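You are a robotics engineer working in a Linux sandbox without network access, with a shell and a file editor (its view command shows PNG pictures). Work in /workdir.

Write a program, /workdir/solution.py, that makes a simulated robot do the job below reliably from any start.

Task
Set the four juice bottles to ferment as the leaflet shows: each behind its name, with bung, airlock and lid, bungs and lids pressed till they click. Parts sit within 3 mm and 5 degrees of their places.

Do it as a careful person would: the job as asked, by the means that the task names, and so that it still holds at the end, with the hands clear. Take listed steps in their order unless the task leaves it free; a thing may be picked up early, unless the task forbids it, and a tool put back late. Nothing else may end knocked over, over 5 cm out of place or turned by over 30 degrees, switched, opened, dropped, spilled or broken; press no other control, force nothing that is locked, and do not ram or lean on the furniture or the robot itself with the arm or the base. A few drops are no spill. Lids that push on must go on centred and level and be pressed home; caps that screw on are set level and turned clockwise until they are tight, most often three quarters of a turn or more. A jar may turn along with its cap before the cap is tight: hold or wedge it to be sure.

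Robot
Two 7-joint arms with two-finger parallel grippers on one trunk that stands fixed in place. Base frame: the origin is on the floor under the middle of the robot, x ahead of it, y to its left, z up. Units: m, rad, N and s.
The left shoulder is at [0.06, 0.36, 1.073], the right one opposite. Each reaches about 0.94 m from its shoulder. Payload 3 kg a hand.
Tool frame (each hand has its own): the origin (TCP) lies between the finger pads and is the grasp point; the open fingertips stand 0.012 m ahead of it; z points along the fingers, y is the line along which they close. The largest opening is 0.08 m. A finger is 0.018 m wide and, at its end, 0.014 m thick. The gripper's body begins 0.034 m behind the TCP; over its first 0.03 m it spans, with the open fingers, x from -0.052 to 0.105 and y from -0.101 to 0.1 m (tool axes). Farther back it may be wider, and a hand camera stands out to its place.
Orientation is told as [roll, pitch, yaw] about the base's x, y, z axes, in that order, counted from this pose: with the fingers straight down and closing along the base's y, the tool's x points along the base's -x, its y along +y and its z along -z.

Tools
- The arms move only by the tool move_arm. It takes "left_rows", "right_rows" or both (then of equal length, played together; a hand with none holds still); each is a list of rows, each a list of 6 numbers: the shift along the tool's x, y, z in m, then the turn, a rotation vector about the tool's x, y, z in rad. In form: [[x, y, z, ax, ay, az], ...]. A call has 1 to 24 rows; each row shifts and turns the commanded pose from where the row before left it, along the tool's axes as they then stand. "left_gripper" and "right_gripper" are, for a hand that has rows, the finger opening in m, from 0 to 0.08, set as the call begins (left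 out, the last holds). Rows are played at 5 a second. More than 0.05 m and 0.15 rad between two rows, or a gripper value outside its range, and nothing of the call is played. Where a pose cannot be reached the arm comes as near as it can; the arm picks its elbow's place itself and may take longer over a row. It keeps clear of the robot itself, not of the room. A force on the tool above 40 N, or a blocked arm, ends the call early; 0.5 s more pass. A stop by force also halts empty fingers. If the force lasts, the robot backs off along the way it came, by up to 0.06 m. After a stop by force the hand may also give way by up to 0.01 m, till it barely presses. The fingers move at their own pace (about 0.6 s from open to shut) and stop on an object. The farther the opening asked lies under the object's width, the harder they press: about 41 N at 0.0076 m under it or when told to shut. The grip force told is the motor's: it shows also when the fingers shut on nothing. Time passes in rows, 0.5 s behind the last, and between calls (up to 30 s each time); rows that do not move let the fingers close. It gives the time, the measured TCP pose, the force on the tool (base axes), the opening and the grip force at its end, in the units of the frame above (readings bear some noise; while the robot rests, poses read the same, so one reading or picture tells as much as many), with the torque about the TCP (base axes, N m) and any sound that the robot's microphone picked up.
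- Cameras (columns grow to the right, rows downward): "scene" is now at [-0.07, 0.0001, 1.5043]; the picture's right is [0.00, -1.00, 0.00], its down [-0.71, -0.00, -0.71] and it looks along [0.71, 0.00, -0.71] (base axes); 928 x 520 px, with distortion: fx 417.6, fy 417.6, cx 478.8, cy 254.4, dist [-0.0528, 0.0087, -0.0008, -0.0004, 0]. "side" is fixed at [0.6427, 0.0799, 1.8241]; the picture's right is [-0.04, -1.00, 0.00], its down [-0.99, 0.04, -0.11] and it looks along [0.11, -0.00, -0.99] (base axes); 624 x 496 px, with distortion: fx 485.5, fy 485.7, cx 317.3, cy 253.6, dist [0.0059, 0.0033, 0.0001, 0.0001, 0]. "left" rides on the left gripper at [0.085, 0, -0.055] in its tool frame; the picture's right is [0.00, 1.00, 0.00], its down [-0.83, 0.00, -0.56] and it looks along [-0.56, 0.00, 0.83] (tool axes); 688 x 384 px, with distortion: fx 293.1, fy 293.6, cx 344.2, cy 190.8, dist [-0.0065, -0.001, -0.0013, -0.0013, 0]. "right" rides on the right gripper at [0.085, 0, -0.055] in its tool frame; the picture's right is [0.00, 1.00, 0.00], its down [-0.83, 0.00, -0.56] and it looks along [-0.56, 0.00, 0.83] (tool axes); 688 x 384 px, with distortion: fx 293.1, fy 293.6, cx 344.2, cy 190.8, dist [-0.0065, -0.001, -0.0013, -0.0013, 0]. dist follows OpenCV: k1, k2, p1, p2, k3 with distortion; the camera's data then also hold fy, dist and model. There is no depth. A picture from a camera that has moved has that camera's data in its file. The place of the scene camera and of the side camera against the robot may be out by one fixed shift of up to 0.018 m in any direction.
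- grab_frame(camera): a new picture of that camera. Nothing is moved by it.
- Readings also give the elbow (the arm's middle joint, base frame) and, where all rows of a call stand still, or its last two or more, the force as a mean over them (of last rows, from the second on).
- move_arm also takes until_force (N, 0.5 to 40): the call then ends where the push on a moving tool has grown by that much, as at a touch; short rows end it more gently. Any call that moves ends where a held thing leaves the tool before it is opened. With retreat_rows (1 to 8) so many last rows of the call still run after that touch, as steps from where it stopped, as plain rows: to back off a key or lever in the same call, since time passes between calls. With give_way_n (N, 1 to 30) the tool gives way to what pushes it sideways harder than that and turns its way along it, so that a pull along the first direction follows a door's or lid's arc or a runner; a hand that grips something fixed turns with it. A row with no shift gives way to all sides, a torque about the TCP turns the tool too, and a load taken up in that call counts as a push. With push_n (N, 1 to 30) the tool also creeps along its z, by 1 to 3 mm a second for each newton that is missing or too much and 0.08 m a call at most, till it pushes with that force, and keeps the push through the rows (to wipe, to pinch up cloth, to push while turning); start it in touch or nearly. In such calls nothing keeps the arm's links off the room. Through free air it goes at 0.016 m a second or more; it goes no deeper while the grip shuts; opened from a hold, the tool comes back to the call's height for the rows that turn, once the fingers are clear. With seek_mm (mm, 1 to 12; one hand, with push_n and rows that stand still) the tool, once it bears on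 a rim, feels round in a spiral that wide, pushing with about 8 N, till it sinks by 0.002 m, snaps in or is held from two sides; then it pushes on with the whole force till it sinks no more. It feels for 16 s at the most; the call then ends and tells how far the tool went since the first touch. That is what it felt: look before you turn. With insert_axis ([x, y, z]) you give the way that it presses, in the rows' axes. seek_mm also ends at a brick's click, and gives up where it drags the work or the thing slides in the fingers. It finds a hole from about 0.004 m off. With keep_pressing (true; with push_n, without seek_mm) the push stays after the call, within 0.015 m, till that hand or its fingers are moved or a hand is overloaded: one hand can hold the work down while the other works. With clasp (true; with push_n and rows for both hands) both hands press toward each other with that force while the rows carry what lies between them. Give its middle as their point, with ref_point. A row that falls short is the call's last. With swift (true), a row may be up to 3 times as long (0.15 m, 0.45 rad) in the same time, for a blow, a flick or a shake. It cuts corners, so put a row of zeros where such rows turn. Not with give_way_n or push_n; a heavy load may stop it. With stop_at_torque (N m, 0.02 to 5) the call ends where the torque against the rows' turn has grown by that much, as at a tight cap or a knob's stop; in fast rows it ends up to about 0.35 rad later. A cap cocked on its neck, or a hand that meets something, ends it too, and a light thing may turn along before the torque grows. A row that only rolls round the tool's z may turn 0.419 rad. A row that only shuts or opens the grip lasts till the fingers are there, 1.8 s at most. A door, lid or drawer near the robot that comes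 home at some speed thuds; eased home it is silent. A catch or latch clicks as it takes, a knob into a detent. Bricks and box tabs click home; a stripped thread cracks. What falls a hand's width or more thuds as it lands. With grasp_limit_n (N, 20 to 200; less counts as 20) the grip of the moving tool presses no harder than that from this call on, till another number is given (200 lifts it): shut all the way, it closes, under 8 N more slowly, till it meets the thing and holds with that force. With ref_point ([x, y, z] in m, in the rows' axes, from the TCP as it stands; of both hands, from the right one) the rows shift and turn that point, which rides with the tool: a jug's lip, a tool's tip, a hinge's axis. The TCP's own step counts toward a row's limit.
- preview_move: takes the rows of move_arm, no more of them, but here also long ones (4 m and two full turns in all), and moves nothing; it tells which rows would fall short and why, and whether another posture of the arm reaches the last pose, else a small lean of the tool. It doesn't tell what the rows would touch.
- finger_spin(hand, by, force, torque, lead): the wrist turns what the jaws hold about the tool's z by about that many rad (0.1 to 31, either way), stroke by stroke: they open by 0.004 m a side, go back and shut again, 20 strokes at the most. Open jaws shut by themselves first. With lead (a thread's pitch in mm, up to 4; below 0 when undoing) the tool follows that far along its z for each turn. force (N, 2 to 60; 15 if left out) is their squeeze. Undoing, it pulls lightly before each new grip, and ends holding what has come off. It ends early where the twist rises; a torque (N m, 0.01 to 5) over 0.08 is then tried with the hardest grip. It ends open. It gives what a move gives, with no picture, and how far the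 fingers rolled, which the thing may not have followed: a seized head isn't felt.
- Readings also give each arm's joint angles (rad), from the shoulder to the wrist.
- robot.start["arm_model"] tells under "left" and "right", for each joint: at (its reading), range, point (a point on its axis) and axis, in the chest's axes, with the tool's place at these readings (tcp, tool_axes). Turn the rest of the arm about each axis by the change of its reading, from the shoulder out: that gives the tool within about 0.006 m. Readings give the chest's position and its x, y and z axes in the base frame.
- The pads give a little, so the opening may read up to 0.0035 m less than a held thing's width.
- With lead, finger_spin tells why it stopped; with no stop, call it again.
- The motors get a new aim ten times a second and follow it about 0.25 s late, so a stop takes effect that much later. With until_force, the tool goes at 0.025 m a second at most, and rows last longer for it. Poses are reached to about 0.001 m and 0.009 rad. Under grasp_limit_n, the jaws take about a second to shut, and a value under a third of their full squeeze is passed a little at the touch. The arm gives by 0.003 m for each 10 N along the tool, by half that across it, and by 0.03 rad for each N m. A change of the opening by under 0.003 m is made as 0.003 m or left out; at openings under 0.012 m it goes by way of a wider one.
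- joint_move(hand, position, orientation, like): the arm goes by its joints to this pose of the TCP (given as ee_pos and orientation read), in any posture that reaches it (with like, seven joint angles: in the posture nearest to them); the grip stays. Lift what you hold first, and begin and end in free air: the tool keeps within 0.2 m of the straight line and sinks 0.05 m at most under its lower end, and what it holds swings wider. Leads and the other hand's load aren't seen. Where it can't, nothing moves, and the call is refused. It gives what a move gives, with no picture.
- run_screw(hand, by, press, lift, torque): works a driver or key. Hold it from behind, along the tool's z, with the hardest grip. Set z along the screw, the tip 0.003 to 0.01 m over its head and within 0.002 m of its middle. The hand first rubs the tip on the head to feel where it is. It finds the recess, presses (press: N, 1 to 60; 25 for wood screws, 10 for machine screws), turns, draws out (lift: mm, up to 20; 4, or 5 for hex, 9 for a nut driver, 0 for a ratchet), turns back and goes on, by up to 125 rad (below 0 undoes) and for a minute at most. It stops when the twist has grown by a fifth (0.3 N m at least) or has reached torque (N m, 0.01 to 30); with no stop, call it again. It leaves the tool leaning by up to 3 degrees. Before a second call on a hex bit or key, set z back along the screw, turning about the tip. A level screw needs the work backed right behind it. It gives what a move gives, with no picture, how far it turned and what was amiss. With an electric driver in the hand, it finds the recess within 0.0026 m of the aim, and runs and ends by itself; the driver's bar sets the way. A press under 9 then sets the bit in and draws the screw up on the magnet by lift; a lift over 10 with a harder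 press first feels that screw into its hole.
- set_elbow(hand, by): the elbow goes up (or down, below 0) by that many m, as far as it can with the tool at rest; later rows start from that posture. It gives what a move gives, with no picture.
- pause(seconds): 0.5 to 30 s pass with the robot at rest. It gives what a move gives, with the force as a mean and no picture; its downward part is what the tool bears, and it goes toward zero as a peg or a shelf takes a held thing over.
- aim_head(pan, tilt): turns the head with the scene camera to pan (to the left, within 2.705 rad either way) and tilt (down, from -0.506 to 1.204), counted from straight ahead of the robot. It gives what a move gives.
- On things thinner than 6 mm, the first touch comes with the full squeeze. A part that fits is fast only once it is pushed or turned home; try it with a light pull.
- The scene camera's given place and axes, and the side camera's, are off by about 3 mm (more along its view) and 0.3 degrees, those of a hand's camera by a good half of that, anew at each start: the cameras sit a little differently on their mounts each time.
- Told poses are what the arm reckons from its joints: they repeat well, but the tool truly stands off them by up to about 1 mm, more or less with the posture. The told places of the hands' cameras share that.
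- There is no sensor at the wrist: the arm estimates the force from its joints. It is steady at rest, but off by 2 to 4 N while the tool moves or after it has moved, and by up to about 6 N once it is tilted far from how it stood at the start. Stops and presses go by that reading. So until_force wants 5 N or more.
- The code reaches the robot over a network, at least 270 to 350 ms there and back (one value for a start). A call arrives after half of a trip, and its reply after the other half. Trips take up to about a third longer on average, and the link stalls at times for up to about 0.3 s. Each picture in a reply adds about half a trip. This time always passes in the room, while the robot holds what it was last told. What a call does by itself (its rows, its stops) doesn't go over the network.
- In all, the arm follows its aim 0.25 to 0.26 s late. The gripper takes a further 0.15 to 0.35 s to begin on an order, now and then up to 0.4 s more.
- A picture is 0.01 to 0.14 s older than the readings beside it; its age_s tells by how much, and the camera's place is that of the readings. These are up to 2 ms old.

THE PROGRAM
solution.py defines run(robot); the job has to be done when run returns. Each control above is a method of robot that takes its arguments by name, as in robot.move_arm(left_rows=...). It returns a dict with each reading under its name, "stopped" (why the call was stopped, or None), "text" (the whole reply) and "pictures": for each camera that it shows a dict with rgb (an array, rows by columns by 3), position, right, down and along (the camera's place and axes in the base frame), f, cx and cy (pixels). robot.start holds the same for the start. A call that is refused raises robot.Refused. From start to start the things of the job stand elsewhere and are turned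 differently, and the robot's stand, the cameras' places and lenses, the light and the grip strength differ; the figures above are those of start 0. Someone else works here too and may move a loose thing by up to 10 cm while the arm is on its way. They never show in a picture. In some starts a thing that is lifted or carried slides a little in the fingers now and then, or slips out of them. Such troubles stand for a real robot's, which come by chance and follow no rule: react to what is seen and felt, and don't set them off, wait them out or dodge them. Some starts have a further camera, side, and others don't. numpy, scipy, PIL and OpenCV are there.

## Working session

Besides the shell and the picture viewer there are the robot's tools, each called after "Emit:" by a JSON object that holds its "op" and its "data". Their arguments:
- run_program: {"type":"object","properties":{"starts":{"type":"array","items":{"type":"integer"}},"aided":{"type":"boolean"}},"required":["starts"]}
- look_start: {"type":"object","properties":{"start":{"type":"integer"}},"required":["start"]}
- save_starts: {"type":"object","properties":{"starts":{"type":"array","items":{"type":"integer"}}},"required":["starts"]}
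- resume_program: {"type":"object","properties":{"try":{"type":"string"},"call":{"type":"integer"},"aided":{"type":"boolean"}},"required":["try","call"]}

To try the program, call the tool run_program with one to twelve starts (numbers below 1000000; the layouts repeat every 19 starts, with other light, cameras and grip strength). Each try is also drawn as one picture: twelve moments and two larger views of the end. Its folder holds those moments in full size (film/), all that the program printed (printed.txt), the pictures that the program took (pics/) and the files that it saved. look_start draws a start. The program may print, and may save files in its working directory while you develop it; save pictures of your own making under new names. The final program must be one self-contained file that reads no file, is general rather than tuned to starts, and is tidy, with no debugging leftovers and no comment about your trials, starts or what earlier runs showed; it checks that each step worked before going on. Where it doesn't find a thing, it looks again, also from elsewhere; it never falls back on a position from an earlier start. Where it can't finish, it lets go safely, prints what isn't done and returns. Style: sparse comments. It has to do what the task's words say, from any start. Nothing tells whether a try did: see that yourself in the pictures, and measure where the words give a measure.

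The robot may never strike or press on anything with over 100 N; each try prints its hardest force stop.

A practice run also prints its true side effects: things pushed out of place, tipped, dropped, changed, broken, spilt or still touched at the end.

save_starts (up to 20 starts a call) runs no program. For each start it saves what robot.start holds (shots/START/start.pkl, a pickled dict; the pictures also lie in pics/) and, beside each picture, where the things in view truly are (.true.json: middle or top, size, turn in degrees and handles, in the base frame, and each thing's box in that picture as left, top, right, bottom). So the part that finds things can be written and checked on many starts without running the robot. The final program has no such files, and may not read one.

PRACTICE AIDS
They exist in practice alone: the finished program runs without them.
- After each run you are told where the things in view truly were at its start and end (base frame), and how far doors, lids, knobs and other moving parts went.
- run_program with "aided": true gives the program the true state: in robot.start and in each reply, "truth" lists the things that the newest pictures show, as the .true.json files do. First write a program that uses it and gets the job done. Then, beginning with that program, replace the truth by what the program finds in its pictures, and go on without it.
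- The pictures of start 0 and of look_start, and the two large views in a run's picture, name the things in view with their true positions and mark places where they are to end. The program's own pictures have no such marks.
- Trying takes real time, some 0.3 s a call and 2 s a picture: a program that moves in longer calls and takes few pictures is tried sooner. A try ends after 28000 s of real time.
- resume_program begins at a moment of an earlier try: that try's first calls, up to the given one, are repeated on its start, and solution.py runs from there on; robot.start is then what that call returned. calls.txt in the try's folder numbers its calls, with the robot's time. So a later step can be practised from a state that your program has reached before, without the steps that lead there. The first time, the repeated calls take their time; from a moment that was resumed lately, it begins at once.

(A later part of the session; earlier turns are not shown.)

View /tmp/m.png

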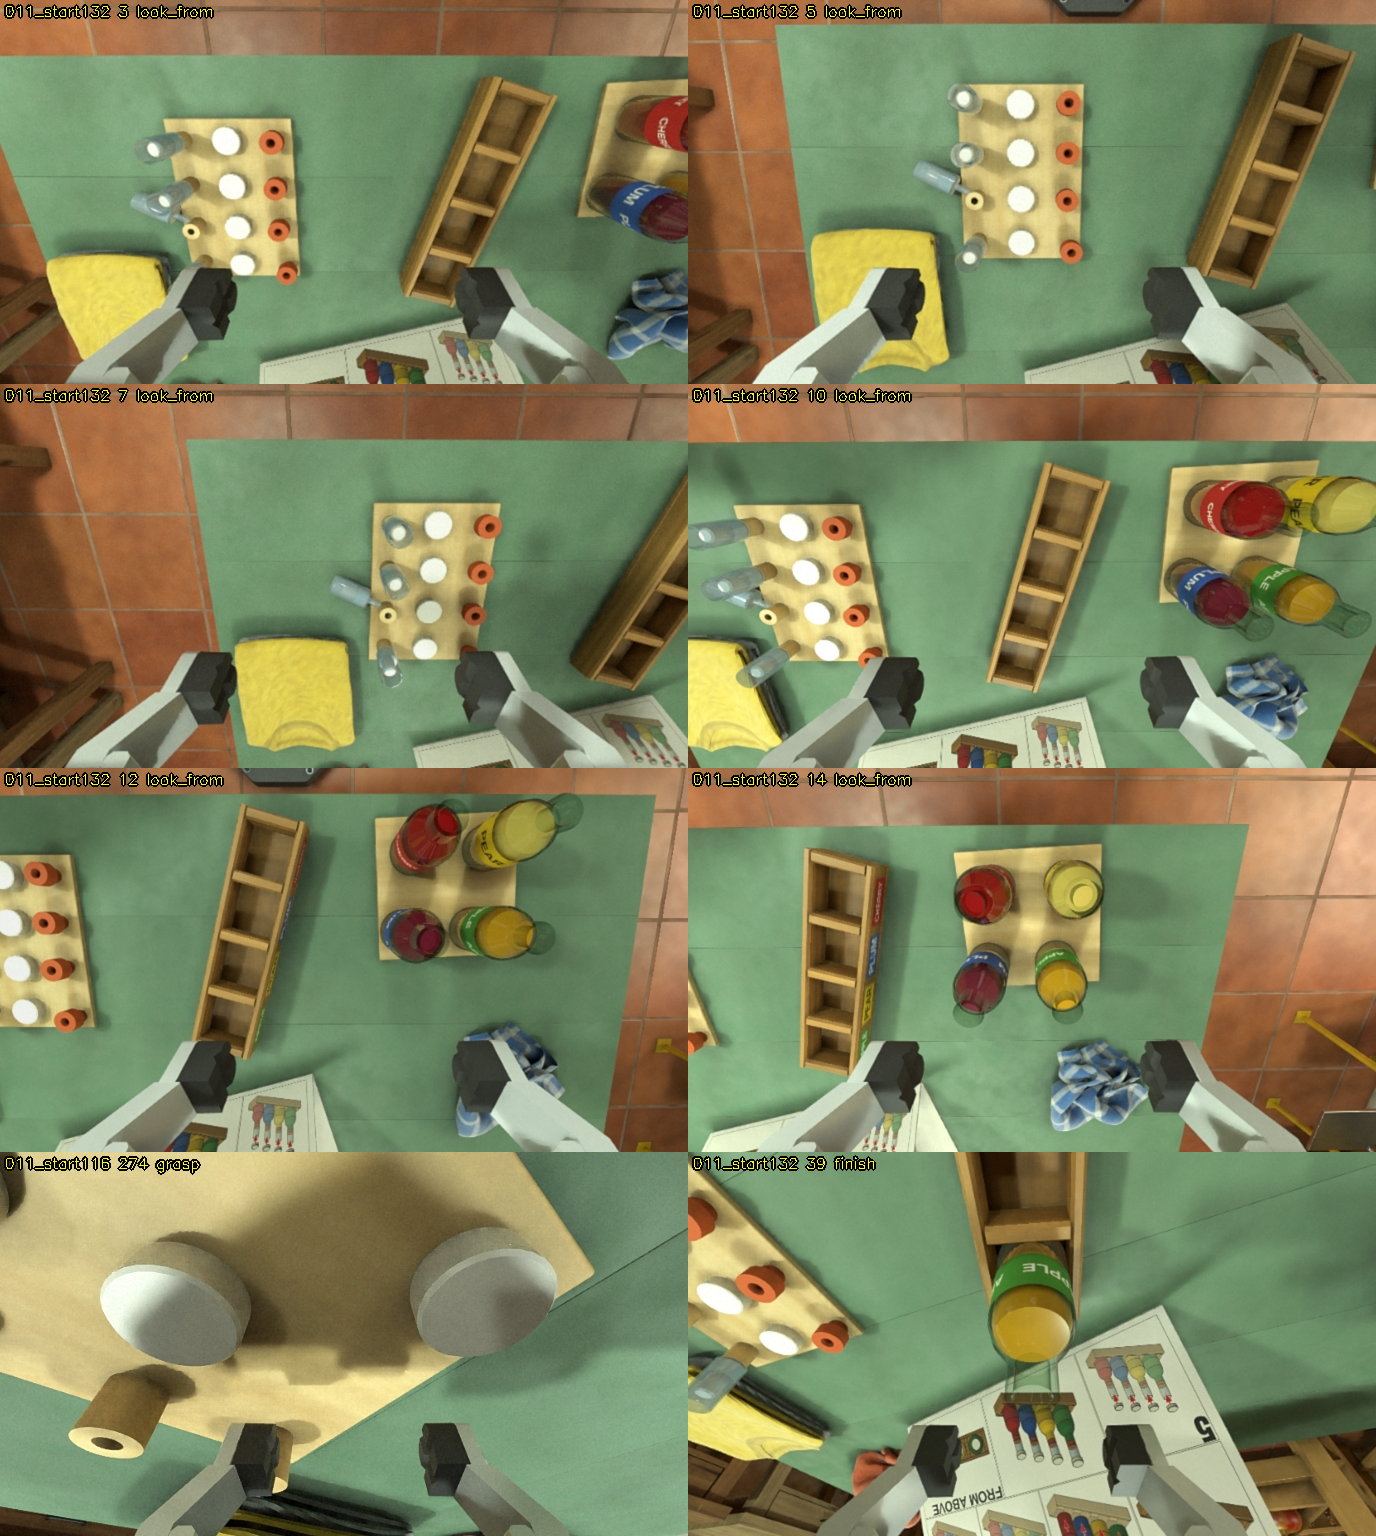

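```bash
cd /workdir; ls; wc -l src/*; cat dev/build.sh; cat src/a_base.py
```

```text
dev
old
pics
runs
shots
solution.py
src
start0
   358 src/a_base.py
   334 src/b2_chart.py
   218 src/b_vision.py
   443 src/c_plan.py
   121 src/d_arm.py
   322 src/e_task.py
   157 src/z_aided.py
   161 src/z_log.py
  2114 total
cd /workdir/src; cat a_base.py b_vision.py b2_chart.py c_plan.py d_arm.py e_task.py $@ > ../solution.py; cd ..; python3 -c "import solution" && wc -l solution.py; rm -rf __pycache__
"""Sets four juice bottles to ferment: bottles, then bungs, airlocks and lids."""
from copy import copy
from dataclasses import dataclass, field, replace
from functools import lru_cache
from itertools import permutations

import cv2
import numpy as np
from scipy.spatial.transform import Rotation

XYZ = np.eye(3)
XY, UP = XYZ[:2], XYZ[2]
SIDES = {'left': 1, 'right': -1}
TABLE = 0.720
BOARD = TABLE + 0.008
STAND_HALF = np.array([0.159, 0.041])
STAND_TOP = TABLE + 0.045
SLOTS = np.array([-0.114, -0.038, 0.038, 0.114])
CAMERA = np.array([0.085, 0.0, -0.055])
CELL, CORNER, MAP_SHAPE = 0.002, np.array([0.3, -0.8]), (460, 800)
JUICES = ('apple', 'pear', 'plum', 'cherry')


@dataclass(frozen=True)
class Kind:
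    name: str
    profile: tuple       # (height, radius) from the base up
    rings: tuple         # (height, radius) of the circular edges that show
    walls: tuple         # (from, to, radius) of the cylinders that show
    core: tuple          # (height, radius) of inner rings that show the part's colour
    width: float = 0.0   # where it is gripped
    grip: float = 0.0    # height of the lowest fingertip over the base
    squeeze: float = 45
    seat: float = 0.0    # height of the base when it is home
    mouth: float = 0.0   # height of the rim that takes it
    clicks: bool = False

    @property
    def height(self):
        return self.profile[-1][0]

    def radius(self, height):
        z, r = np.array(self.profile).T
        return np.maximum(np.interp(height - 1e-5, z, r), np.interp(height + 1e-5, z, r))


BOTTLE = Kind('bottle', profile=((0, .03), (.1, .03), (.125, .015), (.15, .015)),
              rings=((.004, .03), (.0466, .0304), (.086, .0303), (.102, .0245), (.15, .015), (.15, .0107)),
              walls=((.003, .088, .03), (.126, .149, .015)), core=((.065, .018), (.08, .018), (.095, .016)),
              width=.030, grip=.128, seat=TABLE + .010, mouth=STAND_TOP)
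BUNG = Kind('bung', profile=((0, .01), (.012, .01), (.012, .015), (.026, .015)),
            rings=((0, .0093), (.012, .015), (.0258, .015), (.0257, .006)),
            walls=((.001, .012, .0103), (.012, .026, .015)), core=((.016, .011), (.022, .011)),
            width=.030, grip=.0145, squeeze=20, seat=TABLE + .148, mouth=TABLE + .160, clicks=True)
AIRLOCK = Kind('airlock', profile=((0, .005), (.022, .005), (.022, .015), (.078, .015)),
               rings=((.0003, .003), (.022, .0125), (.024, .015), (.042, .0135), (.062, .009), (.064, .007),
                      (.078, .0142)),
               walls=((.003, .022, .0045), (.024, .076, .015), (.04, .062, .009)),
               core=((.028, .011), (.04, .012), (.052, .012)),
               width=.030, grip=.044, seat=TABLE + .152, mouth=TABLE + .174)
# From the side, an airlock shows its outer shape and its colour better than its inner parts.
AIRLOCK_SIDE = replace(AIRLOCK, rings=((.0003, .003), (.023, .015), (.078, .0146)), walls=AIRLOCK.walls[:2],
                       core=((.012, 0), (.028, .011), (.04, .012), (.055, .012), (.072, .011)))
LID = Kind('lid', profile=((0, .0185), (.013, .0185)), rings=((0, .0185), (.0118, .0185), (.013, .0172)),
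           walls=((0, .012, .0185),), core=((.012, .006), (.012, .013), (.006, .0175)),
           width=.037, grip=.0015, seat=TABLE + .220, mouth=TABLE + .230, clicks=True)
LID_RIM = replace(LID, rings=((0, .015), (0, .0155), (0, .016)), walls=())
SOCKET = Kind('socket', profile=((0, .012), (.024, .012)), rings=((0, .012), (.024, .012), (.024, .0055)),
              walls=((0, .024, .012),), core=((.024, .002),))
LEVELS = (BOTTLE, BUNG, AIRLOCK, LID)


class Trouble(Exception):
    """A step did not work out; the scene has to be looked at again."""


@dataclass(eq=False)
class Thing:
    kind: Kind
    base: np.ndarray
    axis: np.ndarray = field(default_factory=UP.copy)
    juice: str = None
    slot: int = None
    home: bool = False
    passing: bool = False      # rests in a slot on its way from one hand to the other
    doubted: bool = False
    faced: bool = False        # it has been seen which side of a lid is the hollow one
    presses: int = 0
    tried: tuple = ()          # headings of the grasps tried on it where it now is
    pinch: np.ndarray = None   # how a soft part is flattened between the fingers
    seen_as: Kind = None

    @property
    def upright(self):
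        return self.axis[2] > 0.9

    @property
    def inverted(self):
        return self.axis[2] < -0.9

    @property
    def lying(self):
        return not (self.upright or self.inverted)

    @property
    def heading(self):
        return np.arctan2(self.axis[1], self.axis[0]) if self.lying else 0.0

    @property
    def shade(self):
        return self.juice or self.kind.name

    @property
    def looks(self):
        return self.seen_as or (AIRLOCK_SIDE if self.kind is AIRLOCK and self.lying else self.kind)

    @property
    def middle(self):
        return self.at(self.kind.height / 2)

    @property
    def span(self):
        return np.hypot(self.kind.height / 2, max(r for _, r in self.kind.profile))

    @property
    def bottom(self):
        return min(self.at(h)[2] - r * np.hypot(*self.axis[:2]) for h, r in self.kind.profile)

    def at(self, height):
        return self.base + height * self.axis

    def moved(self, shift, turn=(0, 0, 0)):
        axis = Rotation.from_rotvec(turn).apply(self.axis)
        return replace(self, base=self.middle + shift - axis * self.kind.height / 2, axis=axis)

    def swung(self, pivot, turn):
        rotation = Rotation.from_rotvec(turn)
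        return replace(self, base=pivot + rotation.apply(self.base - pivot), axis=rotation.apply(self.axis))

    def flipped(self):
        return replace(self, base=self.at(self.kind.height), axis=-self.axis)

    def set_on(self, floor):
        return self.moved((floor - self.bottom) * UP)

    def holds(self, points, margin=0.0):
        height = (points - self.base) @ self.axis
        off = np.linalg.norm(points - self.at(height[..., None]), axis=-1)
        return (height > -margin) & (height < self.kind.height + margin) & (off < self.kind.radius(height) + margin)

    def spokes(self, toward, angles):
        across = unit(np.cross(self.axis, toward + 1e-7 * np.array([1, 2, 3])))
        return np.cos(angles)[:, None] * np.cross(across, self.axis) + np.sin(angles)[:, None] * across

    def circles(self, rings, count):
        spokes = self.spokes(UP, np.linspace(0, 2 * np.pi, count, endpoint=False))
        return np.vstack([self.at(h) + r * spokes for h, r in rings])

    def core(self):
        return self.circles(self.looks.core, 8)

    def corners(self):
        return self.circles(self.kind.profile, 12)

    def outline(self, eye):
        """Points on the edges that face the eye, and the step along the edge that each stands for."""
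        toward, points, steps = eye - self.base, [], []
        for h, r in self.looks.rings:
            count = 2 * int(8 + 400 * r)
            spokes = self.spokes(toward, (np.arange(count) + 0.5) * 2 * np.pi / count)
            points.append(self.at(h) + r * spokes)
            steps.append(np.cross(self.axis, spokes) * 2 * np.pi * r / count)
        distance = np.linalg.norm(np.cross(toward, self.axis))
        for low, high, r in self.looks.walls:
            if distance > r:
                for spoke in self.spokes(toward, np.arccos(r / distance) * np.array([1, -1])):
                    line = segment(self.at(low) + r * spoke, self.at(high) + r * spoke, 0.004)
                    points.append(line[0])
                    steps.append(line[1])
        points, steps = np.vstack(points), np.vstack(steps)
        rays = points + np.geomspace(0.001, 1.5 * self.span, 16)[:, None, None] * unit(eye - points)
        shown = self.holds(points, -0.004) | ~self.holds(rays, -0.0008).any(0)
        if self.pinch is not None:
            points, steps = self.base + (points - self.base) @ self.pinch, steps @ self.pinch
        return points[shown], steps[shown]


@dataclass(eq=False)
class Stand:
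    centre: np.ndarray
    yaw: float
    names: tuple = None
    doubted: bool = False
    shade = 'stand'
    span = 0.17

    @property
    def axes(self):
        c, s = np.cos(self.yaw), np.sin(self.yaw)
        return np.array([[c, s], [-s, c]])

    @property
    def middle(self):
        return np.append(self.centre, (TABLE + STAND_TOP) / 2)

    def point(self, along, across, z):
        along, across, z = np.broadcast_arrays(along, across, z)
        xy = self.centre + np.stack([along, across], -1) @ self.axes
        return np.concatenate([xy, z[..., None]], -1)

    def moved(self, shift, turn=(0, 0, 0)):
        return replace(self, centre=self.centre + shift[:2], yaw=self.yaw + turn[2])

    def holds(self, points, margin=0.0):
        inside = (np.abs((points[..., :2] - self.centre) @ self.axes.T) < STAND_HALF + margin).all(-1)
        return inside & (points[..., 2] < STAND_TOP + margin)

    def corners(self):
        return np.vstack([self.point(*(STAND_HALF * [(1, 1), (1, -1), (-1, -1), (-1, 1)]).T, z) for z in (TABLE, STAND_TOP)])

    def core(self):
        along, across = np.meshgrid(np.linspace(-.152, .152, 17), (-.036, .036))
        return np.vstack([self.point(along.ravel(), across.ravel(), STAND_TOP),
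                          self.point(np.linspace(-.152, .152, 5), 0, STAND_TOP)])

    def outline(self, eye):
        ends = [((-.155, .155), side * y) for y in (.0331, .0391) for side in (1, -1)]
        ends += [(side * x, (-.03, .03)) for x in (.005, .071, .081, .147, .157) for side in (1, -1)]
        lines = [segment(*self.point(*end, STAND_TOP), 0.008) for end in ends]
        return tuple(np.vstack(part) for part in zip(*lines))


@dataclass
class World:
    stand: Stand = None
    things: list = field(default_factory=list)
    clutter: np.ndarray = None
    bare: np.ndarray = None
    ghosts: list = field(default_factory=list)   # things that a close look did not bear out

    @property
    def solids(self):
        return self.things + ([self.stand] if self.stand else [])

    def others(self, solid):
        return [other for other in self.solids if other is not solid]

    def missing(self, kind):
        return 4 - sum(t.kind is kind for t in self.things)

    def done(self, slot, kind):
        return any(t.slot == slot and t.kind is kind and t.home for t in self.things)

    def stacked(self, slot, kind):
        return next((t for t in self.things if t.slot == slot and t.kind is kind), None)

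    def under(self, slot, kind):
        return self.stand if kind is BOTTLE else self.stacked(slot, LEVELS[LEVELS.index(kind) - 1])

    def seat(self, slot, kind):
        """Where the base of this kind of part belongs in a slot."""
        under = self.under(slot, kind)
        top = under.at(under.kind.height) if isinstance(under, Thing) else self.stand.point(SLOTS[slot], 0, 0)
        return np.append(top[:2], kind.seat)

    def sits_well(self, thing):
        off = thing.base - self.seat(thing.slot, thing.kind)
        return (np.hypot(*off[:2]) < (0.0022 if thing.kind is BOTTLE else 0.004)
                and abs(off[2]) < 0.004 and thing.axis[2] > np.cos(0.1))


def unit(v):
    return v / np.maximum(np.linalg.norm(v, axis=-1, keepdims=True), 1e-9)


def dot(a, b):
    return (a * b).sum(-1)


def segment(start, end, spacing):
    count = int(np.linalg.norm(end - start) / spacing) + 1
    step = (end - start) / count
    return start + (np.arange(count)[:, None] + 0.5) * step, np.tile(step, (count, 1))


def level_dir(heading):
    heading = np.asarray(heading, float)
    return np.stack([np.cos(heading), np.sin(heading), np.zeros_like(heading)], -1)


def tool_axes(heading, tilt):
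    """Tool axes as columns. The fingers lean by tilt toward heading; the camera is on the other side."""
    heading, tilt = np.broadcast_arrays(heading, tilt)
    ahead, c, s = level_dir(heading), np.cos(tilt)[..., None], np.sin(tilt)[..., None]
    return np.stack([-c * ahead - s * UP, np.cross(UP, ahead), s * ahead - c * UP], -1)


def tip_drop(tilt):
    return 0.012 * np.cos(tilt) + 0.009 * np.abs(np.sin(tilt))


@dataclass
class Pose:
    p: np.ndarray
    heading: float
    tilt: float

    @property
    def axes(self):
        return tool_axes(self.heading, self.tilt)

    def moved(self, by):
        return Pose(self.p + by, self.heading, self.tilt)


@dataclass
class Hold:
    """How a part sits in the fingers: its base and axis in tool axes."""
    thing: Thing
    base: np.ndarray
    axis: np.ndarray
    squash: float = 0.0

    @property
    def tilt(self):
        """The hand's tilt at which the part is upright."""
        return np.arctan2(-self.axis[0], -self.axis[2])

    def pose(self, base, heading):
        return Pose(base - tool_axes(heading, self.tilt) @ self.base, heading, self.tilt)

    def placed(self, p, axes):
        pinch = XYZ - self.squash * np.outer(axes[:, 1], axes[:, 1])
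        looks = AIRLOCK_SIDE if self.thing.kind is AIRLOCK and self.tilt > 0.45 else self.thing.kind
        return replace(self.thing, base=p + axes @ self.base, axis=axes @ self.axis, pinch=pinch, seen_as=looks)

    def points(self):
        kind = self.thing.kind
        heights = np.union1d([h for h, _ in kind.profile], np.arange(0, kind.height, 0.015))
        return self.placed(np.zeros(3), XYZ).circles([(h, kind.radius(h)) for h in heights] + [(0, 0)], 16)


def hold_at(thing, p, axes):
    """The hold that results when the fingers close here: they centre the part and square it up."""
    middle, axis = (thing.middle - p) @ axes * (1, 0, 1), thing.axis @ axes
    axis = unit(axis * ((0, 1, 0) if abs(axis[1]) > 0.8 else (1, 0, 1)))
    return Hold(thing, middle - axis * thing.kind.height / 2, axis)


def cells(points):
    index = np.rint((points[..., :2] - CORNER) / CELL).astype(int)
    return np.clip(index, 0, np.array(MAP_SHAPE) - 1)


def disc(radius):
    return cv2.getStructuringElement(cv2.MORPH_ELLIPSE, (2 * radius + 1,) * 2)
```

```bash
cd /workdir; cat src/b2_chart.py
```

```text
# ---------------------------------------------------------------- finding things

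CLEAR_EDGE = {BOTTLE: 0.24, BUNG: 0.3, AIRLOCK: 0.2, AIRLOCK_SIDE: 0.25, LID: 0.3, SOCKET: 0.28}
LABELS = np.array([(-0.3, -0.65), (0.38, -1.15), (-0.1, 0.65), (1.25, 0.0)])
PLATES = np.array([(-0.05, -0.35), (0.38, -0.95), (0.08, 0.38), (0.8, 0.0)])
STAND_FREEDOMS = freedoms(XY, 0.01, [UP])


def plane(z):
    """Every second cell of the table's map, at this height."""
    xy = np.moveaxis(np.mgrid[:MAP_SHAPE[0]:2, :MAP_SHAPE[1]:2], 0, -1) * CELL + CORNER
    return np.dstack([xy, np.full(xy.shape[:2], z)])


def layers(views, shade, z):
    """For each view, where the level z shows this colour."""
    return np.array([sample(view.shade(shade) * view.open, view.project(plane(z))) for view in views])


def peaks(values, radius, count):
    index = np.argwhere((values == cv2.dilate(values, disc(radius))) & (values > 0))
    return index[np.argsort(-values[tuple(index.T)])[:count]]


def hulls(mask, area):
    filled = np.zeros(mask.shape, np.uint8)
    mask = cv2.morphologyEx(cv2.morphologyEx(np.uint8(mask), cv2.MORPH_OPEN, disc(1)), cv2.MORPH_CLOSE, disc(2))
    for contour in cv2.findContours(mask, cv2.RETR_EXTERNAL, cv2.CHAIN_APPROX_SIMPLE)[0]:
        if cv2.contourArea(contour) > area:
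            cv2.fillConvexPoly(filled, cv2.convexHull(contour), 1)
    return filled > 0


def plausible(match):
    model = match.model
    if isinstance(model, Stand):
        return match.edge > 0.3 and match.fill > 0.4
    return match.edge > CLEAR_EDGE[model.looks] and match.fill > (0.15 if model.kind is BOTTLE else 0.3)


def resting(kind, xy, axis, floor=TABLE):
    return Thing(kind, np.append(xy, 0) - axis * kind.height / 2, axis).set_on(floor)


def resting_freedoms(thing):
    if thing.slot is not None:
        return freedoms(XYZ, (0.005, 0.005, 0.0015), XY, 0.01)
    if thing.lying:
        return freedoms(XYZ, (0.01, 0.01, 0.0002), [UP], 0.2)
    return freedoms(XYZ, (0.01, 0.01, 0.003))


def leaning_freedoms(thing):
    return freedoms(XYZ, (0.01, 0.01, 0.004), [UP, unit(np.cross(UP, thing.axis))], (0.2, 0.08))


def flat_axes(kind, heading):
    """The ways a part lies on a flat top; a bung may also rest on its plug."""
    return [unit(level_dir(heading) + rise * UP) for rise in ((0, 0.44) if kind is BUNG else (0,))]


def settled(thing):
    """The standing thing set on the support that it is next to."""
    floors = np.array([TABLE, BOARD])
    if thing.slot is not None or (thing.kind is AIRLOCK and thing.upright):
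        floors = np.array([BOARD + 0.002 if thing.slot is None else thing.kind.seat])
    gap = min(floors - min(thing.base[2], thing.at(thing.kind.height)[2]), key=abs)
    return thing.moved(gap * UP) if abs(gap) < 0.004 and not thing.lying else thing


def identify(kind, spot, views, solids):
    """The best match for a part near this spot, standing if that fits well, else in any resting pose."""
    best = Match(None, 0, 0, 0)
    if spot[2] > STAND_TOP or kind is not AIRLOCK:
        floors = [BOARD + 0.002] if kind is AIRLOCK else [TABLE, BOARD]
        starts = [resting(kind, spot[:2], UP, floor) for floor in floors]
        best = fit(starts, views, solids, grid(XY, 0.016, 0.002), resting_freedoms, keep=2)
        if kind not in (BUNG, LID) or best.edge > 0.55 or best.fill < 0.3:
            return best
    axes = [axis for heading in np.radians(np.arange(0, 180 if kind is LID else 360, 15)) for axis in flat_axes(kind, heading)]
    body = 0.011 if kind is AIRLOCK else 0
    starts = [resting(kind, (spot - body * axis)[:2], axis, TABLE + 0.002) for axis in axes]
    starts += [resting(kind, spot[:2], -UP, floor) for floor in (TABLE, BOARD) if kind is not LID]
    rough = fit(starts, views, solids, grid(XY, 0.012, 0.003), resting_freedoms, keep=4)
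    fallen = refit(rough.model, views, solids, 0.008) if rough.edge > 0.15 and rough.fill > 0.25 else rough
    return fallen if fallen.score > best.score + 0.03 else best


def refit(thing, views, solids, reach):
    """The best match for a known thing within reach of where it was."""
    shifts = grid(XY, reach, max(0.001, reach / 8))
    if thing.lying and thing.slot is None:
        return refit_lying(thing, views, solids, shifts)
    starts = [thing]
    if thing.slot is not None:
        starts += [replace(thing, base=np.append(thing.base[:2], thing.kind.seat), axis=UP)]
    elif thing.kind is not SOCKET and not (thing.kind is AIRLOCK and thing.upright):
        ends = [thing, thing.flipped()] if thing.kind is BUNG else [thing]
        starts = [end.set_on(floor) for end in ends for floor in (TABLE, BOARD)]
    return fit(starts, views, solids, shifts, resting_freedoms)


def refit_lying(thing, views, solids, shifts):
    """It is taken to lie flat unless a leaning pose fits plainly better."""
    kind = thing.kind
    pivot = 0.05 if kind is AIRLOCK else kind.height / 2
    headings = [thing.heading + end + turn for end in ((0,) if kind is LID else (0, np.pi)) for turn in (-0.3, -0.15, 0, 0.15, 0.3)]
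    poses = [replace(thing, base=thing.at(pivot) - pivot * axis, axis=axis) for heading in headings for axis in flat_axes(kind, heading)]
    flat = fit([pose.set_on(floor) for pose in poses for floor in (TABLE, BOARD)], views, solids, shifts, resting_freedoms)
    across = unit(np.cross(UP, flat.model.axis))
    starts = [flat.model.moved(0, pitch * across).set_on(floor) for pitch in np.linspace(-0.36, 0.36, 7) for floor in (TABLE, BOARD)]
    leaning = fit(starts, views, solids, grid(XY, 0.006, 0.002), leaning_freedoms)
    return leaning if leaning.edge > 1.15 * flat.edge + 0.03 and leaning.model.bottom > TABLE - 0.0015 else flat


def face(lid, view, solids):
    """Turns a lid's record so that its hollow side is where this picture shows it, if it shows a face well."""
    near = lid if dot(view.eye - lid.middle, lid.axis) < 0 else lid.flipped()
    rim = search(replace(near, seen_as=LID_RIM), [view], solids)
    if dot(unit(near.base - view.eye), near.axis) > 0.45 and rim.shown > 0.5:
        adopt(lid, near if rim.edge > 0.2 else near.flipped())
        lid.faced = True


def adopt(thing, model):
    model = settled(model)
    thing.base, thing.axis = model.base, model.axis


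def confirm(thing, views, world, reach):
    """Updates a thing's place from these pictures; false if they show that it is not there."""
    match = refit(thing, views, world.others(thing), reach)
    if plausible(match) and match.shown > 0.2:
        adopt(thing, match.model)
        return True
    return search(thing, views, world.others(thing)).shown < 0.3


def audit(view, world):
    """Raises Trouble if something near the hand is plainly gone from its place."""
    for solid in world.solids:
        if not solid.doubted and solid.shade != 'socket' and np.linalg.norm(solid.middle - view.eye) < 0.35:
            match = search(solid, [view], world.others(solid), grid(XY, 0.004, 0.002))
            if match.shown > 0.5 and match.edge < 0.12 and match.fill < 0.4:
                solid.doubted = True
                raise Trouble(f'something has moved: {solid.shade}')


def inspect(view, hold, first):
    """Updates how the held part sits in the fingers. It counts as slid or turned only on plain evidence."""
    kind, across = hold.thing.kind, view.axes[:, 1]
    hold.squash = max(0, 1 - (view.width + 0.0015) / kind.width) if kind is BUNG else 0
    part, views = hold.placed(view.p, view.axes), [copy(view).put(view.p, view.axes, None)]
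    ways = np.array([np.cross(across, part.axis), part.axis])
    known = [part, replace(first, squash=hold.squash).placed(view.p, view.axes)]
    match = fit(known, views, [], np.zeros((1, 3)), freedoms(ways, (0.0003, 0.001), [across], 0.004))
    slides = np.mgrid[-0.012:0.013:0.002, -min(0.036, kind.height):0.013:0.002].reshape(2, -1).T
    slides = slides[np.argsort(np.linalg.norm(slides, axis=1))] @ ways
    slid = fit([part], views, [], slides, freedoms(ways, 0.002, [across], 0.004))
    starts = [part.swung(view.p, angle * across) for angle in np.radians(np.arange(-40, 41, 5))]
    turned = fit(starts, views, [], slides, freedoms(ways, 0.002, [across], 0.04))
    for rival, margin in ((slid, 0.05), (turned, 0.13)):
        if rival.edge > max(1.25 * match.edge + 0.05, CLEAR_EDGE[part.looks] + margin):
            match = rival
    if match.edge > 0.2:
        hold.base, hold.axis = (match.model.base - view.p) @ view.axes, match.model.axis @ view.axes
    view.put(view.p, view.axes, hold)


def support(views, world):
    """Where a part may be: on the table or a board, give or take what small things hide of them."""
    table = layers(views, 'table', TABLE).max(0) > 0.7
    ground = hulls(table, 3000) & (table | (np.sort(layers(views, 'wood', BOARD), 0)[-2] > 0.7))
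    ground = cv2.morphologyEx(np.uint8(ground), cv2.MORPH_OPEN, disc(1))
    if world.stand:
        ground |= world.stand.holds(plane(TABLE), 0.012)
    return cv2.erode(cv2.morphologyEx(ground, cv2.MORPH_CLOSE, disc(7)), disc(1)) > 0


def find(kind, views, world):
    """Adds the missing things of a kind to the world, wherever on the table they are."""
    if world.missing(kind) <= 0:
        return
    heights = {BOTTLE: (.09,), AIRLOCK: (.05, .019), SOCKET: (.032,)}.get(kind, (.017,))
    size = {BOTTLE: 4, SOCKET: 0.8}.get(kind, 2)
    allowed, spots = plane(0)[..., 0] > 0.46 if kind is BOTTLE else support(views, world), []
    for z in TABLE + np.array(heights):
        seen = np.sort(layers(views, kind.name, z), 0)[-3:].mean(0)
        blob = cv2.GaussianBlur(seen, (0, 0), size) - cv2.GaussianBlur(seen, (0, 0), 3 * size) - 0.06
        points = plane(z)
        spots += [(blob[i, j], points[i, j]) for i, j in peaks(blob * allowed, 4, 24)]
    taken = [t for t in world.things if t.kind is not AIRLOCK or kind is not SOCKET] + [t for t in world.ghosts if t.kind is kind]
    matches = []
    for _, spot in sorted(spots, key=lambda pair: -pair[0])[:30]:
        clear = [match.model for match in matches if match.edge > CLEAR_EDGE[match.model.looks] + 0.1]
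        if len(clear) >= world.missing(kind):
            break
        if not any(solid.holds(spot, 0.004) for solid in (world.things if kind is BOTTLE else world.solids) + clear):
            match = identify(kind, spot, views, world.solids)
            middle = match.model.middle
            rivals = [other for other in matches if other.model.holds(middle, 0.006)]
            if (plausible(match) and match.shown > 0.8 and allowed[tuple(cells(middle) // 2)]
                    and not any(t.holds(middle, 0.006) for t in taken) and all(match.score > r.score for r in rivals)):
                matches = [other for other in matches if other not in rivals] + [match]
    matches.sort(key=lambda match: -match.score)
    world.things += [settled(match.model) for match in matches[:world.missing(kind)]]


def find_stand(views, world):
    if world.stand:
        match = fit([world.stand], views, world.things, grid(XY, 0.004, 0.002), STAND_FREEDOMS)
        if match.edge > 0.4 and np.linalg.norm(match.model.middle - world.stand.middle) < 0.008:
            return match.model
    covered = 1 - layers(views, 'table', STAND_TOP - 0.01).max(0)
    covered += np.sort(layers(views, 'stand', STAND_TOP - 0.01), 0)[-3:].mean(0)
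    offsets = np.moveaxis(np.mgrid[-48:49, -48:49], 0, -1) * 2 * CELL
    yaws, responses = np.radians(np.arange(0, 180, 4.0)), []
    for yaw in yaws:
        beyond = (np.abs(offsets @ Stand(np.zeros(2), yaw).axes.T) - STAND_HALF).max(-1)
        inside, around = beyond < 0, (beyond > 0.006) & (beyond < 0.03)
        responses.append(cv2.filter2D(covered, -1, np.float32(inside / inside.sum() - around / around.sum())))
    best, which = np.max(responses, 0), np.argmax(responses, 0)
    starts = [Stand(plane(0)[i, j, :2], yaws[which[i, j]] + turn)
              for i, j in peaks(best, 8, 5) for turn in np.radians(np.arange(-6, 7, 2))]
    match = fit(starts, views, world.things, grid(XY, 0.021, 0.003), STAND_FREEDOMS, keep=6)
    return match.model if plausible(match) else None


def find_stacks(views, world):
    """Sorts the bottles that are in the stand into its slots and finds what sits on them."""
    for thing in list(world.things):
        if thing.kind is BOTTLE:
            near = np.linalg.norm(world.stand.point(SLOTS, 0, BOTTLE.seat) - thing.base, axis=1) < 0.012
            thing.slot = int(np.argmax(near)) if near.any() else None
            adopt(thing, thing)
            thing.home &= thing.slot is not None
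    world.things = [t for t in world.things if t.slot is None
                    or np.linalg.norm((t.base - world.stand.point(SLOTS[t.slot], 0, 0))[:2]) < 0.015]
    for kind in LEVELS[::-1]:
        for slot in range(4):
            seated = Thing(kind, world.seat(slot, kind), slot=slot)
            if not world.stacked(slot, kind) and world.missing(kind) > 0:
                rises = [0] if kind is BOTTLE else np.arange(0, kind.mouth - kind.seat + 0.002, 0.004)
                match = fit([seated.moved(rise * UP) for rise in rises], views, world.solids, grid(XY, 0.004, 0.002), resting_freedoms)
                if plausible(match) and match.shown > 0.3:
                    world.things.append(settled(match.model))
            above = [t for t in world.things if t.slot == slot and t.kind.seat > kind.seat]
            if above:
                if not world.stacked(slot, kind):
                    world.things.append(replace(seated, base=np.append(above[-1].base[:2], kind.seat)))
                world.stacked(slot, kind).home = True


def colours_at(points, views, solids):
    return np.vstack([sample(view.colour, view.project(points[view.sees(points, solids)]))[:, :2] for view in views])


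def likeness(colours, references):
    """The share of these colours that lies nearest to each reference."""
    distance = np.linalg.norm(colours[:, None] - references, axis=-1)
    return ((distance == distance.min(1, keepdims=True)) & (distance < 0.35)).sum(0) / (len(colours) + 3)


def best_order(scores):
    return max(permutations(range(4), len(scores)), key=lambda order: sum(row[i] for row, i in zip(scores, order)))


def name_bottles(views, world):
    bottles, scores = [t for t in world.things if t.kind is BOTTLE], []
    for bottle in bottles:
        label = bottle.circles([(h, 0.031) for h in (.051, .056, .076, .081)], 24)
        fill = [search(replace(bottle, juice=juice), views, world.others(bottle)).fill for juice in JUICES]
        known = [bottle.home and bottle.juice == juice for juice in JUICES]
        scores.append(likeness(colours_at(label, views, world.solids), LABELS) + 0.5 * np.array(fill) + known)
    for bottle, i in zip(bottles, best_order(scores)):
        bottle.juice = JUICES[i]


def read_plates(view, world, side):
    """The names on one side of the stand, or None where that side shows none."""
    along, z = (a.ravel() for a in np.meshgrid(np.linspace(-.026, .026, 14), TABLE + np.linspace(.012, .03, 7)))
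    plates = [world.stand.point(slot + along, side * 0.0405, z) for slot in SLOTS]
    scores = np.array([likeness(colours_at(plate, [view], world.things), PLATES) for plate in plates])
    order = best_order(scores)
    return tuple(JUICES[i] for i in order) if np.sort(scores[range(4), order])[1] > 0.35 else None


def map_ground(views, world):
    """Heights of what is neither stand nor part, and where the table is bare."""
    points = plane(TABLE)
    framed, seen, bare, board, wood, white = (np.zeros(points.shape[:2], np.float32) for _ in range(6))
    for view in views:
        free = view.open.copy()
        for solid in world.solids:
            hull = cv2.convexHull(np.clip(view.project(solid.corners()), -3000, 3000).astype(np.int32))
            cv2.fillConvexPoly(free, hull, 0)
        pixels, raised = view.project(points), view.project(plane(BOARD))
        framed += sample(view.open, pixels) > 0.9
        seen += sample(free, pixels) > 0.9
        bare += sample(view.shade('table') * free, pixels) > 0.7
        white += sample(view.shade('lid') * free, pixels) > 0.5
        board += sample(view.shade('board') * free, raised) > 0.5
        wood += sample(view.shade('wood') * free, raised) > 0.5
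    bare = cv2.morphologyEx(np.uint8(bare > 0), cv2.MORPH_OPEN, disc(1)) > 0
    covered = ~bare & (np.cumsum(bare, 0) > 0)
    boards = hulls(covered & (board > 0.3 * seen), 300) | (covered & (wood > 0.5 * seen))
    cloth = cv2.morphologyEx(np.uint8(covered & (seen > 0) & ~boards), cv2.MORPH_OPEN, disc(3))
    heights = np.where(cloth, np.minimum(0.03 + 0.001 * cv2.distanceTransform(cloth, cv2.DIST_L2, 3), 0.05), 0.008 * boards)
    # The leaflet leans back from its foot; so may anything in the unseen far part.
    far = covered & (points[..., 0] > 0.88)
    leaflet = hulls(far & (white > 0.5 * seen), 60) | (far & (framed == 0))
    leaflet = np.maximum.accumulate(cv2.morphologyEx(np.uint8(leaflet), cv2.MORPH_OPEN, np.ones((3, 15))), 0)
    heights = np.maximum(heights, np.minimum(np.cumsum(leaflet, 0) * 2 * CELL * 1.8, 0.28))
    return [cv2.resize(np.float32(m), MAP_SHAPE[::-1], interpolation=cv2.INTER_NEAREST) for m in (TABLE + heights, bare)]


def chart(views, world):
    """Brings the world up to date; what is still in its place keeps its record."""
    for thing in list(world.things):
        if thing.kind is SOCKET or not confirm(thing, views, world, 0.006):
            world.things.remove(thing)
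    find(BOTTLE, views, world)
    world.stand = find_stand(views, world)
    if world.stand:
        find_stacks(views, world)
    name_bottles(views, world)
    find(AIRLOCK, views, world)
    world.things += [Thing(SOCKET, np.append(t.base[:2], BOARD)) for t in world.things
                     if t.kind is AIRLOCK and t.upright and t.slot is None]
    for kind in (BUNG, LID, SOCKET):
        find(kind, views, world)
    world.clutter, world.bare = map_ground(views, world)
```

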